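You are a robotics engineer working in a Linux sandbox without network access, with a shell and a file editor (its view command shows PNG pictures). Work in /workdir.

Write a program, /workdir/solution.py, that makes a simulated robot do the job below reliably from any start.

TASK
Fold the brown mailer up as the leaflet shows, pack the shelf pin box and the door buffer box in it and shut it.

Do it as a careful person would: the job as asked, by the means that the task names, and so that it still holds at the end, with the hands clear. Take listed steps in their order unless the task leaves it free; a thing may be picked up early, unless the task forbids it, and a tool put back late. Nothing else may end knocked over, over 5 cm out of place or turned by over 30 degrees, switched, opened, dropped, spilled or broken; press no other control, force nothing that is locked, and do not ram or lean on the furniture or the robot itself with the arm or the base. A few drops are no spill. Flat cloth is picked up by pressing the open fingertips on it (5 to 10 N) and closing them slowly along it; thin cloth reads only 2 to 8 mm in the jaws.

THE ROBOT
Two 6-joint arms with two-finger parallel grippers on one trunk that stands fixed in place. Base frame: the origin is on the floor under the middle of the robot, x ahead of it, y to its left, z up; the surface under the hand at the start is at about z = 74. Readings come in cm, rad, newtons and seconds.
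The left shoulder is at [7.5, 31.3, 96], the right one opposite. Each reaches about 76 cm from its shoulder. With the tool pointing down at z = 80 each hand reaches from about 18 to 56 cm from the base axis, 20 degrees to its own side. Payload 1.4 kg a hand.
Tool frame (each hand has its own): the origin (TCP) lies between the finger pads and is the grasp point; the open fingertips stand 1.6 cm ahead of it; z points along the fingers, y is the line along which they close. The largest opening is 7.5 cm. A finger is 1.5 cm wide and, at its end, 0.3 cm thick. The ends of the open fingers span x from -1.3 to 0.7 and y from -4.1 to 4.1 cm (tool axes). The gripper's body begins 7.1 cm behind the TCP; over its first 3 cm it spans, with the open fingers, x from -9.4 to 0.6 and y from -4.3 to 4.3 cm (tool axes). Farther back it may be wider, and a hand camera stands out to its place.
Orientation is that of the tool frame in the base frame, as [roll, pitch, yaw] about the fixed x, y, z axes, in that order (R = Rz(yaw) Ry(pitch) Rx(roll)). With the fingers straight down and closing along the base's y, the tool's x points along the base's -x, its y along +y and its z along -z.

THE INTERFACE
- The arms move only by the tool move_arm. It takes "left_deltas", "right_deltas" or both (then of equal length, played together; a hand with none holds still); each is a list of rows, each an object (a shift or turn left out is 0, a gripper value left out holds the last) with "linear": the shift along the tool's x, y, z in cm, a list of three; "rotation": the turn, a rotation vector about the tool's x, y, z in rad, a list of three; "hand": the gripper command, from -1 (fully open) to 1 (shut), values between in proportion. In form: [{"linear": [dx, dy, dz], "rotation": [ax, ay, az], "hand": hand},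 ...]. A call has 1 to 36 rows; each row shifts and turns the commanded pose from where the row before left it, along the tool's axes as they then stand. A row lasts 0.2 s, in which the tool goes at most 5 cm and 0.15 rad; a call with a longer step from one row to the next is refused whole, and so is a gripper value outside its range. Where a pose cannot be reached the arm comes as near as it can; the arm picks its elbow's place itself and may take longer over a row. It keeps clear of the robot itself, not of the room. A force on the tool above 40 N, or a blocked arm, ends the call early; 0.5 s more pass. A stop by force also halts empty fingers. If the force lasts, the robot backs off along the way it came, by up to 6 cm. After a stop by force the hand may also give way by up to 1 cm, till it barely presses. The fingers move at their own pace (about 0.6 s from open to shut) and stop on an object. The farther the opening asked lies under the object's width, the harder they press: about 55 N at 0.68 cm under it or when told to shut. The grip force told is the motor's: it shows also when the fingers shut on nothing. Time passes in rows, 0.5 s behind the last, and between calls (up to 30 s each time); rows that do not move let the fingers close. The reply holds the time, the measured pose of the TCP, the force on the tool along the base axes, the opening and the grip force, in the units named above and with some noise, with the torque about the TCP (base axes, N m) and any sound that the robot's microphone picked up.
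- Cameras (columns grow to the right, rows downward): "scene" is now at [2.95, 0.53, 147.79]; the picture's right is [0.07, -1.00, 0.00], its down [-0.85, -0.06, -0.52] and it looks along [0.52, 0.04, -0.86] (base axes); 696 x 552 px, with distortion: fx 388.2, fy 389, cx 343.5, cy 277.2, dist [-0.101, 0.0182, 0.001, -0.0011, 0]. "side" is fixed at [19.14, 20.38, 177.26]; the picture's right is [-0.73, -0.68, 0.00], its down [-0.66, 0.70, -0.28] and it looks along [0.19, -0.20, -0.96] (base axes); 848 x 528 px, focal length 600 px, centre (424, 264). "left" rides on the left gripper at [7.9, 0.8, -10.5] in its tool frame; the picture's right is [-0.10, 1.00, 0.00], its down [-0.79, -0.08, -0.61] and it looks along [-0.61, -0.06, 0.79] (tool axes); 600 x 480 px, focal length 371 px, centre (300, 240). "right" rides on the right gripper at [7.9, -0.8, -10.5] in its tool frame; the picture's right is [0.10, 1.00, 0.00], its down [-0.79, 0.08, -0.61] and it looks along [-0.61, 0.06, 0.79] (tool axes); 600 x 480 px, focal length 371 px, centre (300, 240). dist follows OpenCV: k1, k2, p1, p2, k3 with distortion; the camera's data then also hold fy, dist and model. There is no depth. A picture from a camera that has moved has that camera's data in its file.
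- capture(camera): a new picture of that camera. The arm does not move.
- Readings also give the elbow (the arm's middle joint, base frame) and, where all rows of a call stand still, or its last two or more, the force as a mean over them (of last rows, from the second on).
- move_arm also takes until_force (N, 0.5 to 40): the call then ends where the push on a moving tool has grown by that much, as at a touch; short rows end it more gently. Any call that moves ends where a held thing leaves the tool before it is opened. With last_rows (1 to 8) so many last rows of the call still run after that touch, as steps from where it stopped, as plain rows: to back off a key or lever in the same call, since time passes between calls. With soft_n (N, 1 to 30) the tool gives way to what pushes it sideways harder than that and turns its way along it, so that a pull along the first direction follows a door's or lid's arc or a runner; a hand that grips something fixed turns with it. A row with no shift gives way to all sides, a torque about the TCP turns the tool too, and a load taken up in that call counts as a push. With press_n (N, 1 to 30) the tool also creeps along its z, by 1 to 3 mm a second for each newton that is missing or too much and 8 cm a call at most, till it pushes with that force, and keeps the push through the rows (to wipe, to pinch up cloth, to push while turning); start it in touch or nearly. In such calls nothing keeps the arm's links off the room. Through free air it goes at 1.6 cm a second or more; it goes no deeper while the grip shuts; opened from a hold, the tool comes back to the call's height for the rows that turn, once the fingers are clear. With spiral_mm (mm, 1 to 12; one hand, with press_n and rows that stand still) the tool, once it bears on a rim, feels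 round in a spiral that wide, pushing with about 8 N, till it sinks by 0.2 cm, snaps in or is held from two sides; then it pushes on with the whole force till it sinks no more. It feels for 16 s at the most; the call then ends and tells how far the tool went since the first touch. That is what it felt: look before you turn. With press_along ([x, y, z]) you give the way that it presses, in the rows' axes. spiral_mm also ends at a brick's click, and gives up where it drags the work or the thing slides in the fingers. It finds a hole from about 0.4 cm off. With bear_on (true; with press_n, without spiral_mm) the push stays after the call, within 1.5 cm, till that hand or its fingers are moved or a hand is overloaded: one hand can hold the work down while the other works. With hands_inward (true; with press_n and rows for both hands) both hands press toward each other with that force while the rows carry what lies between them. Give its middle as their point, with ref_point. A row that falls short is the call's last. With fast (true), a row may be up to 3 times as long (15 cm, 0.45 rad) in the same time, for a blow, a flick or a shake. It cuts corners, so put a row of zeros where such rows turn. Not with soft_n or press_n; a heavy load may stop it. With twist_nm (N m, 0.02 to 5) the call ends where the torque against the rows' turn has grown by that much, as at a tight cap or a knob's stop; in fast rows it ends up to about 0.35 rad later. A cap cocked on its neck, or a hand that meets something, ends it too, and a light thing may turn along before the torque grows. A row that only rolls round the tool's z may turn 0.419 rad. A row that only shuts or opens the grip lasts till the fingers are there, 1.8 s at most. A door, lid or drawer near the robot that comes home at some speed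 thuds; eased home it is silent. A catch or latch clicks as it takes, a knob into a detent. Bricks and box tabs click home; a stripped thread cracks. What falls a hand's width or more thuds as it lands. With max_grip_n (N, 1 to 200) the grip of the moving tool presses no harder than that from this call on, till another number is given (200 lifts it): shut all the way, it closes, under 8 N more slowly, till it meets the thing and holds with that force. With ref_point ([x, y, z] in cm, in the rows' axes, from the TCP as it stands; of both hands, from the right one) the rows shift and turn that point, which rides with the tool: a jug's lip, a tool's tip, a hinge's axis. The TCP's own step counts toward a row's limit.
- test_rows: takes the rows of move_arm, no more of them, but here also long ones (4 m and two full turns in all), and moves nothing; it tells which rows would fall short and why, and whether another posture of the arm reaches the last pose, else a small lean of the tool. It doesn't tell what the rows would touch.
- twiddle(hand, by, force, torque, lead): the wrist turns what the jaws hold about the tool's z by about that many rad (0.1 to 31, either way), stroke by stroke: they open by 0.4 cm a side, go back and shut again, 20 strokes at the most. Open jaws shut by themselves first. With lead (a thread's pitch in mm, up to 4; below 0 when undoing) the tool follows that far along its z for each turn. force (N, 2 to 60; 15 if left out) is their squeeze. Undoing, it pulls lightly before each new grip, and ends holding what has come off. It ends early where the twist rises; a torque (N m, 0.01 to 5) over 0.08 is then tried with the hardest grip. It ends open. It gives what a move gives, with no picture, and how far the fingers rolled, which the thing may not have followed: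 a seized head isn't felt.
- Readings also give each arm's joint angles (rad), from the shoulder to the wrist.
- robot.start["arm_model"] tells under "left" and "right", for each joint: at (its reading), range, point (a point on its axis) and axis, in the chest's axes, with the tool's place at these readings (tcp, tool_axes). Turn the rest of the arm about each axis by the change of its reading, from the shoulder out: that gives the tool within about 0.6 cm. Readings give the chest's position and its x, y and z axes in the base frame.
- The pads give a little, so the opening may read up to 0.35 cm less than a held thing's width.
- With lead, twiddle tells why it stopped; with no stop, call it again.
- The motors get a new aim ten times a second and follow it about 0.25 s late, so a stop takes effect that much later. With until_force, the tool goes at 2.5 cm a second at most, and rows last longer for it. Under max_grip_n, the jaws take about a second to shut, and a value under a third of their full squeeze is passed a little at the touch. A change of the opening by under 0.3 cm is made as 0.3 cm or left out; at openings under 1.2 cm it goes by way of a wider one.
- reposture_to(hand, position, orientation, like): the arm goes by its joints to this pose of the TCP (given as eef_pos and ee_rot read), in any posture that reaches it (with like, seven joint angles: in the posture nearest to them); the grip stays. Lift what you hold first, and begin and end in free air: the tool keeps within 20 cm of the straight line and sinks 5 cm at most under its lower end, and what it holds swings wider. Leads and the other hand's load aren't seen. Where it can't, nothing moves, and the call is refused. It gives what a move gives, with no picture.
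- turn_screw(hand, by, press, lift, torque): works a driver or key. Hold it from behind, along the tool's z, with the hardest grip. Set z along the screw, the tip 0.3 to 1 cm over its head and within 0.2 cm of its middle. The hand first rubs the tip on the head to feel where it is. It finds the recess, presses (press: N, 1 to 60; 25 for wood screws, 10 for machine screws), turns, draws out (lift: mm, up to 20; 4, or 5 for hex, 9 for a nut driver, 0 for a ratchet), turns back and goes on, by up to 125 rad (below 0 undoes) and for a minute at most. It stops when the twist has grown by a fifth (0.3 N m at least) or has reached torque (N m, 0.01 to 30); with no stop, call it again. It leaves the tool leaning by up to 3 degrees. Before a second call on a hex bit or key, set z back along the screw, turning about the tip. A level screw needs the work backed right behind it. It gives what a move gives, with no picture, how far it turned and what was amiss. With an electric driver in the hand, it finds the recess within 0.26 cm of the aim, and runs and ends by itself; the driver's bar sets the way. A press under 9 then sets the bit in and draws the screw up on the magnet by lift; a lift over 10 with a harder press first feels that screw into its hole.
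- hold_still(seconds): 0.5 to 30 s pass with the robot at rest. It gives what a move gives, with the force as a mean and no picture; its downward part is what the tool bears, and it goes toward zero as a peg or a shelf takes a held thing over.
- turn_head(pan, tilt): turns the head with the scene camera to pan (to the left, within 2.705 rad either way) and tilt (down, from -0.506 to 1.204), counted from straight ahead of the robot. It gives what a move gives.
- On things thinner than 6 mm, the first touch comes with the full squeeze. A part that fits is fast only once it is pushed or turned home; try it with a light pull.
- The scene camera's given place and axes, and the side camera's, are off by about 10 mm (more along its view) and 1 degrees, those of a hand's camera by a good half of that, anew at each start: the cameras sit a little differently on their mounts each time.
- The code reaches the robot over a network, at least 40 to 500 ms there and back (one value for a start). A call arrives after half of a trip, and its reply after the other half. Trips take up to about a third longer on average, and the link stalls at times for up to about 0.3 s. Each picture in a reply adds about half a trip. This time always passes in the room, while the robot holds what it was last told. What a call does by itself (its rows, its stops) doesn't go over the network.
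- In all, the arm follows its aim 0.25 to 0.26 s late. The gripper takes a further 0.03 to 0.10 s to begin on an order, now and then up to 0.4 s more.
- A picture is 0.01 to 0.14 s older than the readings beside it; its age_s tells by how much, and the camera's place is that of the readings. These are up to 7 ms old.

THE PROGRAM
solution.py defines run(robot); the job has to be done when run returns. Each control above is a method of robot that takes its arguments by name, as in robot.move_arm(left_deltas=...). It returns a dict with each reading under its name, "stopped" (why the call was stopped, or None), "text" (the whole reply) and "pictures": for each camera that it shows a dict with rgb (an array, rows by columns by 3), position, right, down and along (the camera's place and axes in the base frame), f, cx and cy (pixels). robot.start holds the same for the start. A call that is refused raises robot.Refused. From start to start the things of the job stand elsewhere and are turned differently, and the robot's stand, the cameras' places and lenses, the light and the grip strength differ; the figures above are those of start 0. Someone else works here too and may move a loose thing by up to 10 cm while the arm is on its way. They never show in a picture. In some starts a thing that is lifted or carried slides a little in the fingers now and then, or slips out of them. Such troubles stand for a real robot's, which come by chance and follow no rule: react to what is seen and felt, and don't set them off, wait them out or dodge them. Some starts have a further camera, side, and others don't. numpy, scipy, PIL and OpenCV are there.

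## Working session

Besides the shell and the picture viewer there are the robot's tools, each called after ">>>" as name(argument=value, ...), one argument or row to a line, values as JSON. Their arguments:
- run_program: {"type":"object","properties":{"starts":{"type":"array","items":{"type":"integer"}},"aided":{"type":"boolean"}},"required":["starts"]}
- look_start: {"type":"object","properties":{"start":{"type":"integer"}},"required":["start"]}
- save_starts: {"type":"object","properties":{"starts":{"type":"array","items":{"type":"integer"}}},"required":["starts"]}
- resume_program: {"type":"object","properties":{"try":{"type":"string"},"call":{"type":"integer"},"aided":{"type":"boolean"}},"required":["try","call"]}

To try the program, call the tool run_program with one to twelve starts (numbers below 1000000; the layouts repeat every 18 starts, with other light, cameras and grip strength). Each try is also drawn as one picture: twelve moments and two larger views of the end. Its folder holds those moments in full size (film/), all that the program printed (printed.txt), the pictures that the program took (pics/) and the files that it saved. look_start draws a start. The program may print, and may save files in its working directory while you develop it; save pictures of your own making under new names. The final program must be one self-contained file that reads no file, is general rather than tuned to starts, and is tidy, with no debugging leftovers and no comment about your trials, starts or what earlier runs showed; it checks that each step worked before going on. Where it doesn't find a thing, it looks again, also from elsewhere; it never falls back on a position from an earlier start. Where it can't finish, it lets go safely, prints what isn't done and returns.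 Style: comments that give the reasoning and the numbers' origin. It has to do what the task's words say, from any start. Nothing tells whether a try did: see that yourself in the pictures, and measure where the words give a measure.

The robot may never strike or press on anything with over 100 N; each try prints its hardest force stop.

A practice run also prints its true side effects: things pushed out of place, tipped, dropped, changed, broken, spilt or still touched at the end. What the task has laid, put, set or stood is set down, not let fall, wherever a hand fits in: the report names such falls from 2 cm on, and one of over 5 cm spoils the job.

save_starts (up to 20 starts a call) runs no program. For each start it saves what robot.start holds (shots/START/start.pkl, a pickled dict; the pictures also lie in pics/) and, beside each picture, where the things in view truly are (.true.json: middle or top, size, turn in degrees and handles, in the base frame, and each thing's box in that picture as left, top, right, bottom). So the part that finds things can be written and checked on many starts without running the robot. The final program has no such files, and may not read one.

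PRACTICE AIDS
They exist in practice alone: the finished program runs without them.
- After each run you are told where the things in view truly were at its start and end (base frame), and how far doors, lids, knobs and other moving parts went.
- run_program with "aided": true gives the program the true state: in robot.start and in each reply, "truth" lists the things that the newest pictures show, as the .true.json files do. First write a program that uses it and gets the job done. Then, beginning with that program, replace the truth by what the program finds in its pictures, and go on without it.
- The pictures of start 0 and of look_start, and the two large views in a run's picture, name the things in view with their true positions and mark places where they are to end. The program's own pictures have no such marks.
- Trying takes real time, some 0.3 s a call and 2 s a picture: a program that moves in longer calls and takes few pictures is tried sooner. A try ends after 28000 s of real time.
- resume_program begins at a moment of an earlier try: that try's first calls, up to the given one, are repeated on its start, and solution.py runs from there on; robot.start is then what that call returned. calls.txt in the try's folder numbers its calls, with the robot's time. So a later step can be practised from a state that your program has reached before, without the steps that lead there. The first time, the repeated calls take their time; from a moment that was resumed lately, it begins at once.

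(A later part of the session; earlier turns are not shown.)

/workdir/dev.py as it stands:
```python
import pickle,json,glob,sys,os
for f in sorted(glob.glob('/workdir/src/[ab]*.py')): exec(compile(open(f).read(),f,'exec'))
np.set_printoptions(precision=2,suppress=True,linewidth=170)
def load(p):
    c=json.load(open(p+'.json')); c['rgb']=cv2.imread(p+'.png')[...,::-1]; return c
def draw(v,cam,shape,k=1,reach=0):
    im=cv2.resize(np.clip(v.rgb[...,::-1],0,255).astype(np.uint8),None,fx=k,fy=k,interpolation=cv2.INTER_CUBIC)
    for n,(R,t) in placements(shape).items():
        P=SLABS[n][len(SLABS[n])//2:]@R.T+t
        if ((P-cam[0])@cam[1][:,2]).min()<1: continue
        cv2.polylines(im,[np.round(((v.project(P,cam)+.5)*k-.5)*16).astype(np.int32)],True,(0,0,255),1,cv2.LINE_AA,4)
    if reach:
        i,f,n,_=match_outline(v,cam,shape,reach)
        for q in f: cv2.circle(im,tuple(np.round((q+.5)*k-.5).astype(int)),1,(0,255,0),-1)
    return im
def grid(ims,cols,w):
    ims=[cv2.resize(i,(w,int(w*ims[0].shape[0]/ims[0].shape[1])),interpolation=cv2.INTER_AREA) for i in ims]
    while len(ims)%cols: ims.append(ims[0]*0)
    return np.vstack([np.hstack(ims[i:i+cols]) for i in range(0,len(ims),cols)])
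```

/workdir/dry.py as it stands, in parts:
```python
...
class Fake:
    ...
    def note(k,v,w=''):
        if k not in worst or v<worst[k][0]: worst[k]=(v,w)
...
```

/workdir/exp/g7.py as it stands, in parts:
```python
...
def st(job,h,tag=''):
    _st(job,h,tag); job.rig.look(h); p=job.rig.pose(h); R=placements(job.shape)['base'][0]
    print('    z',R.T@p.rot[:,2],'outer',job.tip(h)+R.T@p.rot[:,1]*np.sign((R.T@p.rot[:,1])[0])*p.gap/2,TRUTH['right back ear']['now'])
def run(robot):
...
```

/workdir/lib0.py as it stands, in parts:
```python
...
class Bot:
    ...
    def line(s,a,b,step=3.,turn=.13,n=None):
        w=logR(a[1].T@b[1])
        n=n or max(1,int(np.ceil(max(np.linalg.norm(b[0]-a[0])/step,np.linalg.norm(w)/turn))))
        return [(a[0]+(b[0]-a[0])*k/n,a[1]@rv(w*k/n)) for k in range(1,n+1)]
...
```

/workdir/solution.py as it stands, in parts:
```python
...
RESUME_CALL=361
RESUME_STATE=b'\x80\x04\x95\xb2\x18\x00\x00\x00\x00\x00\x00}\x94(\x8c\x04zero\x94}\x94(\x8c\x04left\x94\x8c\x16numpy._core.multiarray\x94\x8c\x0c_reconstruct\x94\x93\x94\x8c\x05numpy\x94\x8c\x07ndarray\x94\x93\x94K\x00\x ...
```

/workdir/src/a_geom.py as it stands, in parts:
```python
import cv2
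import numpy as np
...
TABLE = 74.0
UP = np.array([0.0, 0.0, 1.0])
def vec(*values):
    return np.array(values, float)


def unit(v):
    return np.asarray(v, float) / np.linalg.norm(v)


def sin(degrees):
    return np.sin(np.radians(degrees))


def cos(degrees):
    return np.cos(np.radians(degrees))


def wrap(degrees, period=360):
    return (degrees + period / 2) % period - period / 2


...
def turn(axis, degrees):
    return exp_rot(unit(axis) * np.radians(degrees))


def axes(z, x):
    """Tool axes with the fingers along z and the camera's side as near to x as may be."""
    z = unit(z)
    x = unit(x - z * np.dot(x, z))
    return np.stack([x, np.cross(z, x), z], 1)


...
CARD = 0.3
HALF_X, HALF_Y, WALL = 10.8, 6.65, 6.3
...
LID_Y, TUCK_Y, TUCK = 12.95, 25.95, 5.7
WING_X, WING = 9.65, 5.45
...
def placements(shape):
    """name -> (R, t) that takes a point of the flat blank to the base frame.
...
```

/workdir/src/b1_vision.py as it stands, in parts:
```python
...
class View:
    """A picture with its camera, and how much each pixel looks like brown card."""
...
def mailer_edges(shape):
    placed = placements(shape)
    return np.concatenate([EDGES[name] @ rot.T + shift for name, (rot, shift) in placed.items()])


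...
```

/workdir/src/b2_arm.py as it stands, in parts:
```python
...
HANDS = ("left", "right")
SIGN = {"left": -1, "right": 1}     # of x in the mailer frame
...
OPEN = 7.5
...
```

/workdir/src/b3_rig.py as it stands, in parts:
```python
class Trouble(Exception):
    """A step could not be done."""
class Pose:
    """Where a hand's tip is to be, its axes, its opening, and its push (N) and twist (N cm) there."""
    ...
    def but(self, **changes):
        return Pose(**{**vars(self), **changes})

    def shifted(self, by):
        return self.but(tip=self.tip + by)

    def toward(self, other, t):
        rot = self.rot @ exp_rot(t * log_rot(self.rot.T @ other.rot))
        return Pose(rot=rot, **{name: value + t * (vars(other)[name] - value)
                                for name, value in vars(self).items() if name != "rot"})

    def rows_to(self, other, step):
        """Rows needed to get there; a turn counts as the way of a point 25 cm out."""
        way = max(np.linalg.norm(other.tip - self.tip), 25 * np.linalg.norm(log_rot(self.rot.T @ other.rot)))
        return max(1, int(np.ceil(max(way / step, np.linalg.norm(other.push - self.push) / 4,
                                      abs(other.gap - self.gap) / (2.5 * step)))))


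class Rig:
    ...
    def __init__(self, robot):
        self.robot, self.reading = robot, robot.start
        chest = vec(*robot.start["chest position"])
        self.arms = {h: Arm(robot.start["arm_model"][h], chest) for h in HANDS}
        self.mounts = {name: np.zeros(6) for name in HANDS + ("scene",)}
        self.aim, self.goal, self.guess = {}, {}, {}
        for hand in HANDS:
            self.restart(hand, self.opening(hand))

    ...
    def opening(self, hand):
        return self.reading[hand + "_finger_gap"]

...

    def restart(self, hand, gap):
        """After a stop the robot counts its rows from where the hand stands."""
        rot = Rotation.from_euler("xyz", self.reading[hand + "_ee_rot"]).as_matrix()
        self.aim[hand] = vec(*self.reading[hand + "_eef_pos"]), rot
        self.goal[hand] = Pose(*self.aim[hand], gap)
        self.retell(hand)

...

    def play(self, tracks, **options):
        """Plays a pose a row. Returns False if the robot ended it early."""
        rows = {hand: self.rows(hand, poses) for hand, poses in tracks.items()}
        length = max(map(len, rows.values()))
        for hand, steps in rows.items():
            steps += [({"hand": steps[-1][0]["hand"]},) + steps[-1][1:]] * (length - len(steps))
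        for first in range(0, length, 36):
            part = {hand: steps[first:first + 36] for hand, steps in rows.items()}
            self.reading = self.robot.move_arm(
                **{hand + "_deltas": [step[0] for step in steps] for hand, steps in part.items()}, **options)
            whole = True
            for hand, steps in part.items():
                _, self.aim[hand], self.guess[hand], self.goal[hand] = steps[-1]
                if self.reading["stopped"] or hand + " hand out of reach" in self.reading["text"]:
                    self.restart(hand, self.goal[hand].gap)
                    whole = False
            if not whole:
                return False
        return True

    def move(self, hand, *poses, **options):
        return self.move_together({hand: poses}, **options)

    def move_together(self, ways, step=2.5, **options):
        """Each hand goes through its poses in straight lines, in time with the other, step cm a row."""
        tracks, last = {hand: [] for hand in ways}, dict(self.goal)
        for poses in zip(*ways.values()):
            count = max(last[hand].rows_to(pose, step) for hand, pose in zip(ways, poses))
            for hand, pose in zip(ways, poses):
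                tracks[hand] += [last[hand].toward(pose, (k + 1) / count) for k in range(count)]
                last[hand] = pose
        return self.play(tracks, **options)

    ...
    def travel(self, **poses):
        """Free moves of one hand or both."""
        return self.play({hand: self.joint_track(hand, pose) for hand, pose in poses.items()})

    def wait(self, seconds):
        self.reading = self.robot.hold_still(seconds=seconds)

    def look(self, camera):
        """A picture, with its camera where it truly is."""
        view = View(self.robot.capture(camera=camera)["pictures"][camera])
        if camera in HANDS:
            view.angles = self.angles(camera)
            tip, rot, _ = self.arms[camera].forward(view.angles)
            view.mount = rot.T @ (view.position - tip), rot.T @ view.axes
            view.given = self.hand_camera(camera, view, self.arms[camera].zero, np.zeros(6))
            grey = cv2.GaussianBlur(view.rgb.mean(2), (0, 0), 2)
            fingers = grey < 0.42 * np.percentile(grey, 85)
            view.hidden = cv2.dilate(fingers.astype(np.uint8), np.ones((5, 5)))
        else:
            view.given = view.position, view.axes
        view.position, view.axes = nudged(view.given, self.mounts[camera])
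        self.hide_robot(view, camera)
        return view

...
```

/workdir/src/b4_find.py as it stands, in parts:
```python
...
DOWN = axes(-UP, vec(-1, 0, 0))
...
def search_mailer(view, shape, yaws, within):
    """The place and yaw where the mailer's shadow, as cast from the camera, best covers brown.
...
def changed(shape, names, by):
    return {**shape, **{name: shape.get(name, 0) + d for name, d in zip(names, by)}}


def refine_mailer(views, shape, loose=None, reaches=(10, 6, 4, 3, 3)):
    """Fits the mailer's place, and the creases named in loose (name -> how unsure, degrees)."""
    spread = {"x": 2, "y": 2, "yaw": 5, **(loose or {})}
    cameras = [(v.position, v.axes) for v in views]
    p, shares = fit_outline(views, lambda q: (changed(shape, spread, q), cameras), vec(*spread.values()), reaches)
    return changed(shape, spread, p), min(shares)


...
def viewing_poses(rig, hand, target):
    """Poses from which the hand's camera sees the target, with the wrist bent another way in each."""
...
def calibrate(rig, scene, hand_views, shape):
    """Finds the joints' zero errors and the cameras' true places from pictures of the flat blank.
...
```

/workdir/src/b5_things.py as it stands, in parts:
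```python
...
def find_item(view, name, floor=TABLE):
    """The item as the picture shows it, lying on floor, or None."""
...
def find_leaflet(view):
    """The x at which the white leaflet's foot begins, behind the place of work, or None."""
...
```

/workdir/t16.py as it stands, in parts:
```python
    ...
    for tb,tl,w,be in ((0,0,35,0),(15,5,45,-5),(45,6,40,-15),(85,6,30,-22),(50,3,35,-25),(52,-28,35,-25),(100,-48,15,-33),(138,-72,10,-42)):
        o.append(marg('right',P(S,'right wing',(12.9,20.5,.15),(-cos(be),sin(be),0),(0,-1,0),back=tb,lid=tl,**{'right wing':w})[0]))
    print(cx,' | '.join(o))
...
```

```bash
cd /workdir && for f in h5 h6 h7 h9 i2 i3 i4; do echo "=== $f"; grep -v "^def fmt" exp/$f.py | cut -c1-230; done; echo; cut -c1-150 runs/045_start4/log.txt | grep -v TEXT | tail -18
```

```text
=== h5
def run(robot):
    job=resume(robot); rig=job.rig
    job.shape.update({k:tshape()[k] for k in PANELS if 'ear' in k}); print(job.look(back=5,lid=8),fmt(job.shape))
    job.press({'left':job.pose((-4,2.2,CARD),leaning('left',33),-ALONG_X)},24)
    overbend_front_wall(job)
    fold_ear(job,'right','front'); job.lift_off('left'); job.park()
    print(job.look(back=5,lid=8),fmt(job.shape))
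    hold_base(job,'right'); fold_ear(job,'left','front'); job.lift_off('right'); job.park()
    print(job.look(back=5,lid=8),fmt(job.shape)); rig.wait(.5); st(job,'left')
=== h6
def run(robot):
    job=resume(robot); rig=job.rig
    job.shape.update(front=92)
    for h in ('right','left'):
        if h=='left': hold_base(job,'right')
        fold_ear(job,h,'front'); lift_side(job,h); job.lift_off(OTHER[h]); job.park()
        job.shape[h+' outer']=20
        print(job.look(back=5,lid=8,**{h+' outer':15}),fmt(job.shape)); rig.wait(.5); st(job,'left')
=== h7
def run(robot):
    job=resume(robot); rig=job.rig
    job.shape.update({k:tshape()[k] for k in PANELS if 'ear' in k or k=='front'})
    hold_by_ear(job,'left'); fold_side(job,'right'); st(job,'left')
    rig.travel(right=PARKED['right']); rig.look('scene')
=== h9
def run(robot):
    job=resume(robot); rig=job.rig
    job.shape.update({'right outer':90,'right rim':90,'right inner':90}); job.shape['y']+=.4; job.shape['x']-=.3; job.shape['yaw']-=3
    rig.move('right',job.pose((10.4,.5,3.6),leaning('right',0,15),-ALONG_Y,2.6))
    hold_by_side(job,'right'); st(job,'right','held'); let_go(job,'left'); st(job,'left','free')
    fold_side(job,'left')
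    let_go(job,'left'); let_go(job,'right'); job.park()
    job.shape.update({'left outer':90,'left rim':90,'left inner':90,'back':85})
    print(job.look(back=5,lid=8),fmt(job.shape)); rig.wait(.5); st(job,'left')
=== i2
def run(robot):
    job=resume(robot); rig=job.rig
    hold_by_front(job,'left'); let_go(job,'right'); crease_wing(job,'right')
    crease_tuck(job); let_go(job,'left'); shut_lid(job)
    rig.move('left',on_lid(job,90),on_lid(job,80),step=.4); st(job,'left','eased')
    job.lift_off('left'); job.park(); rig.look('scene'); rig.wait(5); st(job,'left','5 s'); rig.wait(30); st(job,'left','35 s')
=== i3
def run(robot):
    job=resume(robot); rig=job.rig
    rig.move('right',on_tuck(job,20,48),on_tuck(job,4,56),step=1); let_go(job,'right',3.5,5); let_go(job,'left'); job.park()
    job.shape.update(lid=0,tuck=56,back=90,front=90)
    print(job.look(lid=8),fmt(job.shape)); rig.wait(.5); st(job,'right')
    lower_lid(job); job.park()
    print(job.look(),fmt(job.shape)); rig.wait(.5); st(job,'right')
    tuck_in(job); job.lift_off('left'); job.park(); rig.look('scene'); rig.wait(5); st(job,'left','5 s'); rig.wait(30); st(job,'left','35 s')
=== i4
def run(robot):
    job=resume(robot); rig=job.rig
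    tuck_in(job); job.lift_off('left','right'); job.park(); rig.look('scene'); rig.wait(5); st(job,'left','5 s'); rig.wait(30); st(job,'left','35 s')

#340 tuck held r [ 3.9  6.4 22.8] e [-0.1 -1.  -0. ] F [ 4 -5  0] g0.22 T 42.2 -0.2 -89.0 w94 94 f89 b90 l1 t10
#341 ((12, 0), (5, 30)) r [ 4.1  3.8 22.4] e [ 0.1 -0.6  0.1] F [0 1 6] g0.24 T 42.2 -0.2 -89.0 w94 94 f89 b89 l9 t22
#342 ((-25, 75),) r [ 4.1 10.  20.6] e [ 0.1 -0.3  0.3] F [ 2 -4  2] g0.22 T 42.2 -0.2 -89.0 w94 94 f89 b89 l-23 t72
#343 ((-50, 115),) r [ 3.9 14.1 16.5] e [-0.1 -0.   0.5] F [ 1 -1  5] g0.22 T 42.2 -0.2 -89.0 w94 94 f89 b88 l-48 t113
#344 ((-20, 85), (12, 55)) r [ 4.2  1.4 20.8] e [ 0.2 -0.1  0.1] F [1 3 1] g0.22 T 42.2 -0.2 -89.0 w94 94 f89 b90 l10 t55
#346 45 r [ 4.6 -3.3 19.1] e [ 0.6 -0.1  0.4] F [-2  4  0] g0.22 T 42.3 -0.7 -93.0 w94 94 f89 b90 l31 t36
#348 on lid l [-3.3  3.9 13.1] e [0.2 1.  0.2] F [0 5 2] g0.00 T 42.6 -0.8 -95.0 w93 94 f89 b91 l32 t34
#350 free r [  5.2 -10.3  21.6] e [-0.3 -0.1  0.2] F [ 1 -3 -2] g0.00 T 40.7 -0.4 -90.0 w93 94 f89 b91 l22 t45
#352 before r [ 4.4 -7.8 15.1] e [-0.1 -0.2  0.3] F [0 0 3] g0.00 T 37.9 -0.3 -85.0 w93 94 f89 b91 l24 t46
#353 ((56, 55, 3.5), (56, 85, 3.5)) r [ 4.5 -6.6 11.9] e [-0.  -0.3  0.2] F [ 1 -1  2] g0.00 T 37.3 -0.3 -82.0 w93 94 f89 b91 l19 t46
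#354 ((58, 110, 3.3),) r [ 4.5 -5.6 10.6] e [-0.  -0.5  0. ] F [ 2 -2  1] g0.00 T 37.5 -0.3 -76.0 w93 94 f89 b91 l19 t53
#355 ((66, 110, 2.8),) r [ 4.4 -6.   9.4] e [-0.1 -0.4 -0. ] F [ 2 -1  3] g0.00 T 37.8 -0.3 -71.0 w93 94 f89 b91 l21 t55
#356 ((74, 106, 2.0),) r [ 4.5 -6.5  8.5] e [ 0.  -0.5  0. ] F [ 1 -2  3] g0.00 T 37.5 -0.4 -70.0 w93 94 f89 b91 l22 t56
#357 away r [ 4.3 -9.3  9.6] e [-0.2 -0.3  0.1] F [-2  2 -1] g0.00 T 37.2 -0.4 -69.0 w93 94 f89 b91 l21 t56
#358 home l [-3.5 -0.2  7.1] e [-0.   0.4  0. ] F [ 0  2 15] g0.00 T 36.0 -0.8 -68.0 w93 94 f89 b91 l24 t56
#359 eased l [-3.6 -0.4  8. ] e [-0.1 -0.  -0.3] F [ 1  0 -2] g0.00 T 35.3 -1.0 -68.0 w93 94 f89 b91 l17 t56
#363 5 s l [-46.  -18.5  26. ] e [-0.1 -0.  -0. ] F [0 0 0] g7.50 T 35.1 -1.2 -68.0 w93 94 f89 b91 l7 t56
#364 35 s l [-46.  -18.5  26. ] e [-0.1 -0.  -0. ] F [0 1 2] g7.50 T 35.1 -1.2 -68.0 w93 94 f89 b91 l7 t56
```

```bash
cd /workdir && ls runs/0{36,37,39,40,41,43,46,48}_start4/pics/*scene.png && python3 - <<'X'
from dev import *
fs=[sorted(glob.glob(f'runs/0{r}_start4/pics/*scene.png'))[k] for r,k in ((36,0),(36,-1),(37,0),(37,-1),(40,-1),(46,-1),(48,-1),(43,-1))]
ims=[cv2.imread(f)[170:350,235:475] for f in fs]
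cv2.imwrite('v/b.png',grid([cv2.resize(i,None,fx=1.6,fy=1.6,interpolation=cv2.INTER_CUBIC) for i in ims],4,384))
X
```

```text
runs/036_start4/pics/106_scene.png
runs/036_start4/pics/143_scene.png
runs/037_start4/pics/148_scene.png
runs/037_start4/pics/175_scene.png
runs/037_start4/pics/202_scene.png
runs/039_start4/pics/242_scene.png
runs/039_start4/pics/243_scene.png
runs/039_start4/pics/264_scene.png
runs/039_start4/pics/277_scene.png
runs/040_start4/pics/275_scene.png
runs/040_start4/pics/298_scene.png
runs/041_start4/pics/321_scene.png
runs/041_start4/pics/324_scene.png
runs/043_start4/pics/357_scene.png
runs/046_start4/pics/422_scene.png
runs/046_start4/pics/433_scene.png
runs/046_start4/pics/449_scene.png
runs/048_start4/pics/451_scene.png
```

View /workdir/v/b.png

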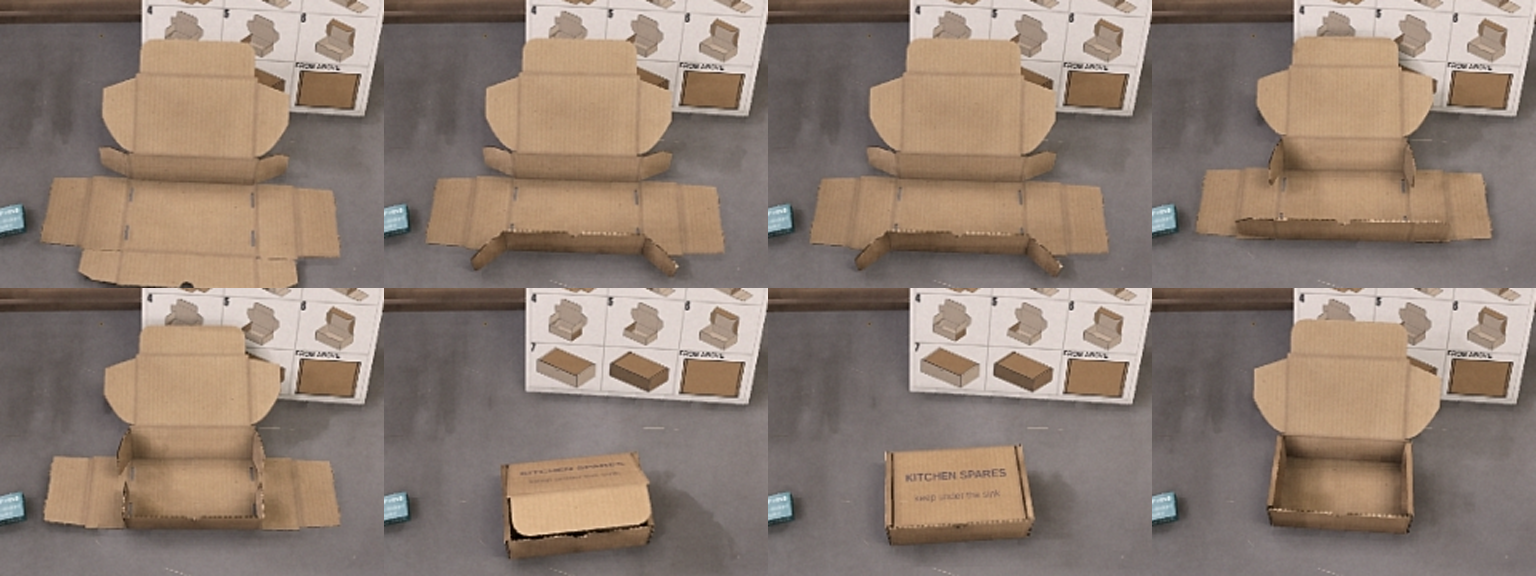

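```bash
cd /workdir && mkdir -p old && mv src/c1_moves.py src/c2_fold.py src/c3_lid.py old/ && python3 - <<'X'
import re
p='/workdir/src/b3_rig.py'; s=open(p).read()
a=s.index('    def play(self'); b=s.index('    def move(self')
s=s[:a]+'''    def note(self, reply):
        """Counts the clicks that were heard."""
        self.clicks += sum(line.count("click") for line in reply["text"].splitlines() if line.startswith("heard"))
        return reply

    def play(self, tracks, **options):
        """Plays a pose a row. If the robot ends it early, that is trouble."""
        rows = {hand: self.rows(hand, poses) for hand, poses in tracks.items()}
        length = max(map(len, rows.values()))
        for hand, steps in rows.items():
            steps += [({"hand": steps[-1][0]["hand"]},) + steps[-1][1:]] * (length - len(steps))
        for first in range(0, length, 36):
            part = {hand: steps[first:first + 36] for hand, steps in rows.items()}
            self.reading = self.note(self.robot.move_arm(
                **{hand + "_deltas": [step[0] for step in steps] for hand, steps in part.items()}, **options))
            why = None
            for hand, steps in part.items():
                _, self.aim[hand], self.guess[hand], self.goal[hand] = steps[-1]
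                if self.reading["stopped"] or hand + " hand out of reach" in self.reading["text"]:
                    self.restart(hand, self.opening(hand) if self.reading["stopped"] else self.goal[hand].gap)
                    why = self.reading["stopped"] or f"the {hand} hand fell short"
            if why:
                raise Trouble(why)

'''+s[b:]
s=s.replace('return self.move_together({hand: poses}, **options)','self.move_together({hand: poses}, **options)')
s=s.replace('return self.play(tracks, **options)','self.play(tracks, **options)')
s=s.replace('return self.play({hand: self.joint_track','self.play({hand: self.joint_track')
s=s.replace('self.reading = self.robot.hold_still(seconds=seconds)','self.reading = self.note(self.robot.hold_still(seconds=seconds))')
s=s.replace('View(self.robot.capture(camera=camera)["pictures"][camera])','View(self.note(self.robot.capture(camera=camera))["pictures"][camera])')
s=s.replace('self.robot, self.reading = robot, robot.start','self.robot, self.reading, self.clicks = robot, robot.start, 0')
s=s.replace('''    def restart(self, hand, gap):''','''    def lag(self, hand):
        """How far the tip stands off its goal. A push that meets nothing carries it well beyond."""
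        return np.linalg.norm(self.pose(hand).tip - self.goal[hand].tip)

    def restart(self, hand, gap):''')
s=s.replace('''    def look(self, camera):''','''    def turn_head(self, pan):
        """A tilt of 1 rad has the whole table in view."""
        self.reading = self.note(self.robot.turn_head(pan=pan, tilt=1.0))

    def look(self, camera):''')
s=s.replace('''    def shifted(self, by):
        return self.but(tip=self.tip + by)
''','''    def shifted(self, by):
        return self.but(tip=self.tip + by)

    def back(self, way):
        return self.shifted(-way * self.rot[:, 2])

    def eased(self):
        return self.but(push=(0, 0, 0), twist=(0, 0, 0))
''')
open(p,'w').write(s)
X
cat > src/c1_job.py <<'X'


# ---------------------------------------------------------------- the job's state, and moves that many steps use

ALONG_X, ALONG_Y = vec(1, 0, 0), vec(0, 1, 0)
OTHER = {"left": "right", "right": "left"}
PARKED = {hand: Pose((22, -46 * SIGN[hand], 100), DOWN, OPEN) for hand in HANDS}     # out of the head's view
FINGER = 0.3        # thickness at the end
FULL_GRIP = 200     # lifts the limit on the grip


def leaning(hand, outward, forward=0):
    """The fingers' direction when the hand leans to its own side, and points forward from below it."""
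    return vec(-SIGN[hand] * sin(outward), cos(outward) * sin(forward), -cos(outward) * cos(forward))


class Job:
    """The robot and the mailer as last seen. Points and directions are in the mailer frame."""

    def __init__(self, rig):
        self.rig = rig
        self.shape = {}
        self.far_limit = None       # the x that the flat blank must keep short of
        self.hand_for = {}          # item -> hand

    def pose(self, tip, fingers, camera, gap=0.0, push=(0, 0, 0), twist=(0, 0, 0), panel="base", **creases):
        """A hand's pose, given on a panel; creases are angles that differ from those seen."""
        rot, shift = placements({**self.shape, **creases})[panel]
        return Pose(rot @ tip + shift, rot @ axes(vec(*fingers), vec(*camera)), gap, rot @ push, rot @ twist)

    def frame(self, panel, **creases):
        """(R, t) that takes a point of the flat blank to the mailer frame."""
        rot, shift = placements({**self.shape, **creases, "x": 0, "y": 0, "yaw": 0})[panel]
        return rot, shift - TABLE * UP

    def shifted(self, pose, *by):
        return pose.shifted(turn(UP, self.shape["yaw"]) @ by)

    def local(self, point):
        rot, shift = placements(self.shape)["base"]
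        return rot.T @ (point - shift)

    def tip(self, hand):
        return self.local(self.rig.pose(hand).tip)

    def park(self):
        away = {hand: pose for hand, pose in PARKED.items() if self.rig.goal[hand].rows_to(pose, 1) > 1}
        if away:
            self.rig.travel(**away)

    def look(self, **loose):
        """Parks, and finds the mailer again; loose tells how unsure a crease is. Returns the picture."""
        self.park()
        for within, spin, pan in ((4, 12, 0), (16, 48, 0), (16, 48, 0.25), (16, 48, -0.25)):
            if pan:
                self.rig.turn_head(pan)
            view = self.rig.look("scene")
            if pan:
                self.rig.turn_head(0)
            shape = search_mailer(view, self.shape, self.shape["yaw"] + np.arange(-spin, spin + 1, 4), within)
            shape, share = refine_mailer([view], shape, loose)
            if share > 0.55:
                self.shape = shape
                return view
        raise Trouble("the mailer's outline is not as expected")

    def press(self, poses, force):
        """Sets fingertips down from above. Returns how much higher than thought each met something."""
        self.rig.travel(**{hand: pose.shifted(9 * UP) for hand, pose in poses.items()})
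        self.rig.move_together({hand: [pose.shifted(1.2 * UP)] for hand, pose in poses.items()})
        self.rig.move_together({hand: [pose, pose.but(push=-force * UP)] for hand, pose in poses.items()}, step=0.4)
        return {hand: self.rig.pose(hand).tip[2] - pose.tip[2] for hand, pose in poses.items()}

    def lift_off(self, *hands):
        eased = {hand: self.rig.goal[hand].eased() for hand in hands}
        self.rig.move_together({hand: [pose, pose.shifted(UP), pose.shifted(9 * UP)] for hand, pose in eased.items()})

    def shut_on_card(self, hand, pose, force):
        """The jaws read about 0.22 cm on card, and 0 on nothing."""
        self.rig.move(hand, *[pose.but(gap=0)] * 7, max_grip_n=force)
        if self.rig.opening(hand) < 0.1:
            raise Trouble(f"the {hand} hand shut on nothing")

    def pinch(self, hand, pose, force, back=7):
        """Comes in along the open fingers and takes a panel by its faces."""
        self.rig.travel(**{hand: pose.back(back)})
        self.rig.move(hand, pose, step=1.5)
        self.shut_on_card(hand, pose, force)

    def let_go(self, hand, gap=3, back=8):
        """Opens the jaws a little and draws them off along the fingers."""
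        free = self.rig.goal[hand].eased()
        self.rig.move(hand, free, *[free.but(gap=gap)] * 4, free.but(gap=gap).back(back), max_grip_n=FULL_GRIP)

    def retreat(self):
        """After trouble: both hands give up what they hold or press on, and draw back."""
        for hand in HANDS:
            if self.rig.goal[hand].rows_to(PARKED[hand], 1) > 1:
                self.rig.goal[hand] = pose = self.rig.pose(hand)
                for move in (lambda: self.let_go(hand, min(pose.gap + 2.5, OPEN), 6),
                             lambda: self.rig.move(hand, self.rig.goal[hand].shifted(5 * UP)),
                             lambda: self.rig.travel(**{hand: PARKED[hand]})):
                    with suppress(Trouble):
                        move()


def survey(job):
    """Finds the blank and the leaflet, and calibrates arms and cameras on the blank."""
    rig = job.rig
    job.park()
    for pan in (0.25, -0.25, 0)[::-1]:
        rig.turn_head(pan)
        scene = rig.look("scene")
        shape = search_mailer(scene, {"x": 42, "y": 0, "yaw": 0}, np.arange(-180, 180, 5), 45)
        shape, share = refine_mailer([scene], shape)
        if share > 0.5:
            break
    else:
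        raise Trouble("the flat blank is not in sight")
    rig.turn_head(0)
    rot, shift = placements(shape)["base"]
    views = {hand: [] for hand in HANDS}
    for hand in HANDS:
        for pose in viewing_poses(rig, hand, shift + 4 * rot[:, 1]):
            rig.travel(**{hand: pose})
            views[hand].append(rig.look(hand))
        job.park()
    scene = rig.look("scene")
    again, share = refine_mailer([scene], shape)
    if share < 0.5 or np.abs(mailer_edges(again) - mailer_edges(shape)).max() > 1:
        raise Trouble("the blank moved while it was being looked at")
    job.shape, shares = calibrate(rig, scene, views, again)
    if np.median(shares) < 0.4:
        raise Trouble("the cameras don't agree on the blank")
    # Without sight of the leaflet, only the room that the blank takes up now is known to be free.
    leaflet, reach = find_leaflet(job.look()), mailer_edges(job.shape)[..., 0].max()
    job.far_limit = reach if leaflet is None else max(leaflet - 1.5, reach)
X
cat > src/c2_place.py <<'X'


# ---------------------------------------------------------------- sliding things over the table

TABLE_FRICTION = 0.55
MIDDLE = vec(0, 7, 0)       # of the flat blank


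def slide(job, tips, rots, force):
    """Fingertips that bear on something take it along their ways, and lift off."""
    ways = {}
    for hand, way in tips.items():
        onward = [TABLE_FRICTION * d / (np.linalg.norm(d) + 1e-6) for d in np.gradient(way, axis=0)]
        ways[hand] = [Pose(tip, rot, push=force * (d - UP)) for tip, rot, d in zip(way, rots[hand], onward)]
        ways[hand].append(ways[hand][-1].but(push=-force * UP))
    job.rig.move_together(ways, step=0.8)
    job.lift_off(*tips)


def places_toward(job, target):
    """The mailer's way to target in small steps. It turns about its middle and keeps short of the leaflet."""
    begin, end = (vec(s["x"], s["y"], 0) + turn(UP, s["yaw"]) @ MIDDLE for s in (job.shape, target))
    spin = wrap(target["yaw"] - job.shape["yaw"])
    for t in np.linspace(0, 1, int(max(np.linalg.norm(end - begin) / 1.5, abs(spin) / 4)) + 3):
        yaw = job.shape["yaw"] + t * spin
        x, y, _ = begin + t * (end - begin) - turn(UP, yaw) @ MIDDLE
        place = {"x": x, "y": y, "yaw": yaw}
        if "back" not in job.shape and t > 0:
            place["x"] -= max(0, mailer_edges(place)[..., 0].max() - job.far_limit)
        yield place


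def drag_mailer(job, target):
    """Two upright fingertips take the mailer to target, in as few strokes as their reach allows."""
    if "back" in job.shape:
        spots = [(6.8, -3)]
    else:
        spots = [(8, -10), (8, -4), (8, 4), (14, -4.5), (14, 4.5), (21, -4), (21, 4), (13, 9.5), (7, 16), (7, 23)]
    spots = np.array([(s * x, y, CARD) for x, y in spots for s in (-1, 1)])
    places = list(places_toward(job, target))
    while len(places) > 1:
        tips = np.array([spots @ turn(UP, p["yaw"]).T + vec(p["x"], p["y"], TABLE) for p in places])
        # An upright hand needs x > 28 to clear the deck, and the two hands need 13 cm between them.
        left, right = ((tips[..., 0] > 28) & (np.linalg.norm((tips - job.rig.arms[h].points[0])[..., :2], axis=2) < 46)
                       for h in HANDS)
        apart = tips[:, :, None, 1] - tips[:, None, :, 1]
        usable = np.cumprod(left[:, :, None] & right[:, None, :] & (apart > 12.5), 0)
        score = usable.sum(0) + np.minimum((apart * usable).sum(0) / np.maximum(usable.sum(0), 1), 30) / 40
        pair, count = np.unravel_index(score.argmax(), score.shape), int(score.max())
        if count < 2:
            raise Trouble("the mailer lies where the hands can't both bear on it")
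        ways = {hand: tips[:count, spot] for hand, spot in zip(HANDS, pair)}
        higher = job.press({hand: Pose(way[0], DOWN) for hand, way in ways.items()}, 9)
        slide(job, {hand: way + higher[hand] * UP for hand, way in ways.items()}, dict.fromkeys(HANDS, [DOWN] * count), 9)
        places = places[count - 1:]
        job.shape.update(places[0])


def put_mailer(job, x, **loose):
    """Brings the mailer square in front of the robot, its base's middle at x, and looks that it is there."""
    for _ in range(4):
        job.look(**loose)
        if abs(job.shape["x"] - x) < 1.3 and abs(job.shape["y"]) < 2.5 and abs(wrap(job.shape["yaw"] + 90)) < 4:
            return
        drag_mailer(job, {"x": x, "y": 0, "yaw": -90})
    raise Trouble("the mailer doesn't follow the fingertips")


def sight_item(job, name):
    """Looks for an item with the head, and failing that with each hand from above its side of the table."""
    rig = job.rig
    job.park()
    seen = find_item(rig.look("scene"), name)
    for hand, x, side in product(HANDS, (30, 45), (38, 15)):
        if seen:
            break
        rig.travel(**{hand: Pose((x, -SIGN[hand] * side, 100), axes(vec(0.3 * (x > 40), 0, -1), vec(0, -SIGN[hand], 0)), OPEN)})
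        seen = find_item(rig.look(hand), name)
        job.park()
    if not seen:
        raise Trouble(f"the {name} is not in sight")
    return seen


def hover(job, hand, name, seen, pose_for, floor=TABLE):
    """Follows the item with the hand's camera till it lies where the hand is aimed. Returns the pose on it."""
    for _ in range(3):
        job.rig.travel(**{hand: pose_for(seen).back(10)})
        before, seen = seen, find_item(job.rig.look(hand), name, floor)
        if not seen:
            break
        if seen.whole and np.linalg.norm(seen.top - before.top) < 2.5:
            return pose_for(seen)
    raise Trouble(f"the {name} is not where it was")


def drag_item(job, hand, name, seen, stations):
    """One fingertip on its top takes an item through the stations (x, y)."""
    rig, foot = job.rig, job.rig.arms[hand].points[0]

    def stance(tip):
        """Far out the hand has to lean; near the deck its camera has to turn aside."""
        out = (tip - foot) * [1, 1, 0]
        lean = max(2 * (np.linalg.norm(out) - 43), 0)
        near = np.interp(tip[0], [26, 32], [1, 0])
        fingers = sin(lean) * unit(out) - cos(lean) * UP - 0.2 * near * ALONG_X
        return axes(fingers, turn(UP, 90 * near * SIGN[hand]) @ -ALONG_X)

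    def on_top(sighting):
        length = turn(UP, wrap(sighting.yaw, 180))[:, 0]
        tip = sighting.top + length * np.clip(24 - sighting.top[0], 0, 2)
        return Pose(tip, stance(tip))

    pose = hover(job, hand, name, seen, on_top)
    rig.move(hand, pose.shifted(1.2 * UP))
    rig.move(hand, pose, pose.but(push=-6 * UP), step=0.4)
    height = rig.pose(hand).tip[2]
    if height < pose.tip[2] - 0.8:
        raise Trouble(f"the fingertip missed the {name}")
    corners = [vec(*point, height) for point in [pose.tip[:2]] + stations]
    way = np.vstack([np.linspace(a, b, int(np.linalg.norm(b - a) / 1.5) + 2)[1:] for a, b in zip(corners, corners[1:])])
    way = np.vstack([corners[0], way])
    slide(job, {hand: way}, {hand: [stance(tip) for tip in way]}, 6)


def put_aside(job, name, least):
    """Sees to it that an item lies at least that far to its side, where an upright hand can take it."""
    hand = job.hand_for[name]
    side = -SIGN[hand]
    for _ in range(4):
        seen = sight_item(job, name)
        x, y, _ = seen.top
        if side * y > least and x > 28 and np.linalg.norm((seen.top - job.rig.arms[hand].points[0])[:2]) < 44:
            return seen
        # Outward first, which leads away from the mailer.
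        drag_item(job, hand, name, seen, [(max(x, 26), side * max(side * y, min(side * y + 6, 42))), (37, side * 41)])
    raise Trouble(f"the {name} doesn't follow the fingertip")


def make_room(job):
    """The hands work low over the table as far as 33 cm to either side."""
    from_left = sorted(ITEMS, key=lambda name: -sight_item(job, name).top[1])
    job.hand_for = dict(zip(from_left, HANDS))
    for name in ITEMS:
        put_aside(job, name, 36.5)
X
cat > src/c3_walls.py <<'X'


# ---------------------------------------------------------------- back wall and front wall
# A crease is elastic for some 13 degrees and then yields under a steady moment. Let go, it
# keeps a good half of its greatest bend, and some more if it was held there for a while.
# So each fold is taken far past its place.

# Moment under which a crease gives way, N cm; about 2 for each cm of its length.
YIELD = {"wall": 42, "side": 26, "ear": 11}
FOLDED = {"back": 8, "lid": 8}      # how unsure these creases are while the lid leans back


def flat_x(job):
    """Where the blank lies for the back wall: the wing within reach, the base clear of the deck."""
    return np.clip(job.far_limit - TUCK_Y - TUCK, 27, 31)


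def box_x(job):
    """Where the rest is done: the front wall's edge clear of the deck, the leaning lid clear of the leaflet."""
    return np.clip(job.far_limit - 20, 40, 41)


def by_one_finger(job, hand, point, lean, gap, push, which, forward=0):
    """A pose from the end of its inner finger (which = 1) or outer finger (-1), with the jaws across the mailer."""
    outward = vec(SIGN[hand] * cos(lean), 0, -sin(lean))
    return job.pose(point + which * outward * (gap + FINGER) / 2, leaning(hand, lean, forward), -ALONG_Y, gap, push)


def curl_wing(job, y, squeeze):
    """Gives the right wing a first bend. One fingertip stands beside its crease, and the hand
    rolls about it while the other pad has the wing's edge by friction alone."""
    rig, inset = job.rig, (OPEN - WING) / 2
    pivot = vec(WING_X - inset - FINGER, y, CARD)

    def rolled(lean, width, gap, down, up):
        normal = vec(-sin(lean), 0, cos(lean))
        lever = vec(cos(lean), 0, sin(lean)) * (width / 2 + FINGER)
        return job.pose(pivot + lever, leaning("right", 0, 0) * 0 - turn(-ALONG_Y, lean) @ vec(0, -sin(5), cos(5)), -ALONG_Y, gap,
                        normal * up - UP * down, np.cross(lever, normal * up + UP * down))

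    level = -np.degrees(CARD / OPEN)
    pivot[2] += job.press({"right": rolled(level, OPEN, OPEN, 0, 0)}, 10)["right"]
    rig.move("right", rolled(level, OPEN, OPEN, 24, -4))
    # The jaws are told little less than the width, so that they can't drag the blank if the edge slips.
    rig.move("right", *[rolled(level, OPEN - inset, WING - 0.3, 24, -4)] * 6, max_grip_n=squeeze)
    width = rig.opening("right")
    with suppress(Trouble):
        rig.move("right", *[rolled(lean, width, width - 1, 24, 6) for lean in (0, 5, 12, 25, 45)], step=0.7)
    free = rig.goal["right"].eased().but(gap=OPEN)
    rig.move("right", free.shifted(0.5 * UP), free.shifted(4 * UP), max_grip_n=FULL_GRIP)


def scoop_wing(job):
    """The lower finger slides over the table, under the bent wing, and raises it into the jaws."""
    rig = job.rig

    def at(x, z, push=(0, 0, 0), gap=5):
        return by_one_finger(job, "right", vec(WING_X + x, 20.5, z), 55, gap, push, -1)

    rig.move("right", at(WING + 2, 3), step=1.5)
    rig.move("right", at(WING + 1.6, 0.2), at(WING + 1.6, 0.2, (0, 0, -3)), step=0.5)
    rig.move("right", at(WING + 0.6, 0.2, (-2, 0, -3)), at(WING - 1.2, 0.2, (-3, 0, -2)), at(2.7, 1.7, (-1, 0, 3)), step=0.35)
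    job.shut_on_card("right", at(2.7, 1.7, gap=0), 20)


def on_wing(job, back, lid, wing, slant, moments=(0, 0), gap=0):
    """The right hand on the right wing, putting these moments on the back wall's and the lid's crease."""
    pose = job.pose((12.9, 20.5, CARD / 2), (-cos(slant), -sin(slant), 0), -ALONG_Y, gap,
                    panel="right wing", back=back, lid=lid, **{"right wing": wing})
    levers = job.local(pose.tip)[1:] - [(HALF_Y, 0), (HALF_Y + WALL * cos(back), WALL * sin(back))]
    # Least effort, with 10 N cm of twist counted as 1 N.
    along, up, twist = np.linalg.lstsq(np.c_[-levers[:, 1], levers[:, 0], [10, 10]], vec(*moments), rcond=None)[0]
    rot = turn(UP, job.shape["yaw"])
    return pose.but(push=rot @ vec(0, along, up), twist=rot @ vec(10 * twist, 0, 0))


def take_wing(job):
    """Gets the right wing between the pads, whether it lies flat or stands in the air."""
    if "back" in job.shape:
        angles = job.shape["back"], job.shape["lid"], job.shape["right wing"]
        job.pinch("right", on_wing(job, *angles, np.interp(angles[0], [10, 70], [5, 30]), gap=6), 20, 5)
        return
    for y, squeeze in ((20, 14), (21.5, 11), (19.5, 17), (21, 14)):
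        curl_wing(job, y, squeeze)
        with suppress(Trouble):
            return scoop_wing(job)
        job.let_go("right", 3, 6)
    raise Trouble("no finger got under the wing")


def fold_back_wall(job):
    """The wall is too low to take hold of, so the lid is its handle, and gets bent backward for that."""
    rig = job.rig
    if "back" not in job.shape:
        put_mailer(job, flat_x(job))
    job.press({"left": job.pose((-5, -2.2, CARD), leaning("left", 11), -ALONG_X)}, 22)
    held = rig.pose("left").tip
    take_wing(job)
    if job.shape.get("lid", 0) > -20:
        job.shape.update({"back": 30, "lid": 0, "right wing": 15})
        rig.move("right", *[on_wing(job, *a) for a in (
            (15, 5, 40, 5, (40, 20)), (45, 6, 40, 15, (42, 20)), (82, 6, 30, 22, (42, 20)), (50, 3, 35, 25, (5, 0)))], step=1)
        # Lid and wall now stand in one line, and only a twist of the hand can break that backward.
        rig.move("right", *[on_wing(job, *a) for a in (
            (48, -10, 35, 25, (0, -35)), (52, -28, 35, 25, (5, -40)), (75, -38, 25, 28, (30, -40)))], step=1, max_grip_n=FULL_GRIP)
    job.shape.update(back=65, lid=-40)
    rig.move("right", on_wing(job, 100, -48, 15, 33, (42, -40)), on_wing(job, 135, -70, 10, 42, (45, -40)),
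             on_wing(job, 144, -77, 10, 44, (55, -40)), step=1, max_grip_n=FULL_GRIP)
    rig.wait(20)
    rig.move("right", on_wing(job, 120, -62, 12, 38, (20, -20)), on_wing(job, 85, -42, 15, 33), step=1)
    if rig.opening("right") < 0.1:
        raise Trouble("the wing slipped from the fingers")
    # Both hands take the mailer away from the deck. The holder's tip tells where it has got to.
    onward = vec(box_x(job) - job.shape["x"], 0, 0)
    eased = rig.goal["left"].but(push=(0, 0, -9))
    rig.move("left", eased)
    rig.move_together({"right": [rig.goal["right"], *[rig.goal["right"].shifted(onward)] * 2],
                       "left": [eased.but(push=(5, 0, -9)), eased.shifted(onward).but(push=(5, 0, -9)), eased.shifted(onward)]}, step=0.8)
    job.shape = changed(job.shape, ("x", "y"), rig.pose("left").tip - held)
    job.shape.update({"left back ear": -10, "right back ear": -10})
    job.lift_off("left")
    crease_front_wall(job)
    put_mailer(job, box_x(job), **FOLDED)
    if job.shape["back"] < 52 or job.shape["lid"] > -25:
        raise Trouble("the back wall sprang back")


def crease_front_wall(job):
    """With the front wall held down and the base raised by the wing, that crease gets a first bend."""
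    rig = job.rig
    job.press({"left": job.pose((-6, -8.8, CARD), leaning("left", 20), -ALONG_X)}, 24)
    held, (rot, shift) = rig.goal["right"].eased(), placements(job.shape)["base"]
    axis, pivot = rot[:, 0], shift - HALF_Y * rot[:, 1]

    def raised(angle, moment):
        lever = turn(axis, angle) @ (held.tip - pivot)
        onward = np.cross(axis, lever)
        return held.but(tip=pivot + lever, rot=turn(axis, angle) @ held.rot, push=moment * onward / (onward @ onward))

    rig.move("right", *[raised(angle, YIELD["wall"]) for angle in (2, 10, 20, 30, 42)], step=1, max_grip_n=FULL_GRIP)
    rig.wait(5)
    rig.move("right", raised(25, 20), raised(10, 0), raised(0, 0), step=1.5)
    free = held.but(gap=4)
    rig.move("right", free, free, free, job.shifted(free, 4, -2.5, 2))
    job.lift_off("left")
    job.shape.update({"front": 12, "right wing": 18})


def on_front_wall(job, angle, moment=YIELD["wall"], clear=0):
    """The right hand's closed fingers behind the front wall, 1.5 cm from its edge."""
    along, normal, crease = vec(0, -cos(angle), sin(angle)), vec(0, sin(angle), cos(angle)), vec(5, -HALF_Y, CARD / 2)
    if angle <= 90:
        edge = crease + WALL * along
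        tip = edge - vec(0, 0.65 + clear, min(1.5, edge[2] - 0.2))
        # While the wall lies low only friction lifts it, which takes a push toward the crease.
        push = moment / WALL * (normal - along * np.interp(angle, [20, 60], [1.05, 0]))
    else:
        tip = crease + (WALL - 1.5) * along - normal * CARD / 2 - 0.5 * sin(angle) * ALONG_Y
        push = moment / (WALL - 1.5) * normal
    fingers = leaning("right", np.interp(angle, [20, 110], [10, 33]), np.interp(angle, [20, 60], [5, 0]))
    return job.pose(tip, fingers, ALONG_X, push=push)


def fold_front_wall(job):
    rig = job.rig
    job.press({"left": job.pose((-4, 2.2, CARD), leaning("left", 33), -ALONG_X)}, 24)
    start = on_front_wall(job, job.shape["front"], 0, 1.5)
    rig.travel(right=start.shifted(9 * UP))
    rig.move("right", start)
    if job.shape["front"] < 30:
        rig.move("right", on_front_wall(job, job.shape["front"], 0), *[on_front_wall(job, a) for a in np.linspace(job.shape["front"], 70, 8)], step=0.5)
        # The fingers have rolled up toward the edge, so they back off and go in deeper.
        rig.move("right", on_front_wall(job, 55, 20), on_front_wall(job, 35, 0), on_front_wall(job, 33, 0, 1.5), step=1)
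        job.shape["front"] = 33
    rig.move("right", *[on_front_wall(job, a) for a in np.linspace(job.shape["front"], 135, 12)], step=0.5)
    rig.move("right", on_front_wall(job, 142, 60), step=0.3)
    if rig.lag("right") > 2:
        raise Trouble("the fingers slipped off the front wall")
    rig.wait(30)
    rig.move("right", *[on_front_wall(job, *a) for a in ((130, 30), (110, 20), (90, 10), (65, 0))])
    job.lift_off("right")
    job.lift_off("left")
    job.shape.update({"front": 84, "left front ear": -10, "right front ear": -10})
X
sed -i 's/leaning("right", 0, 0) \* 0 - turn(-ALONG_Y, lean) @ vec(0, -sin(5), cos(5))/leaning("right", lean, 5)/' src/c3_walls.py
sed -i 's/^import cv2/from contextlib import suppress\nfrom itertools import product\n\nimport cv2/' src/a_geom.py
sed -i 's/for pan in (0.25, -0.25, 0)\[::-1\]:/for pan in (0, 0.25, -0.25):/' src/c1_job.py
```

```text
(no output)
```

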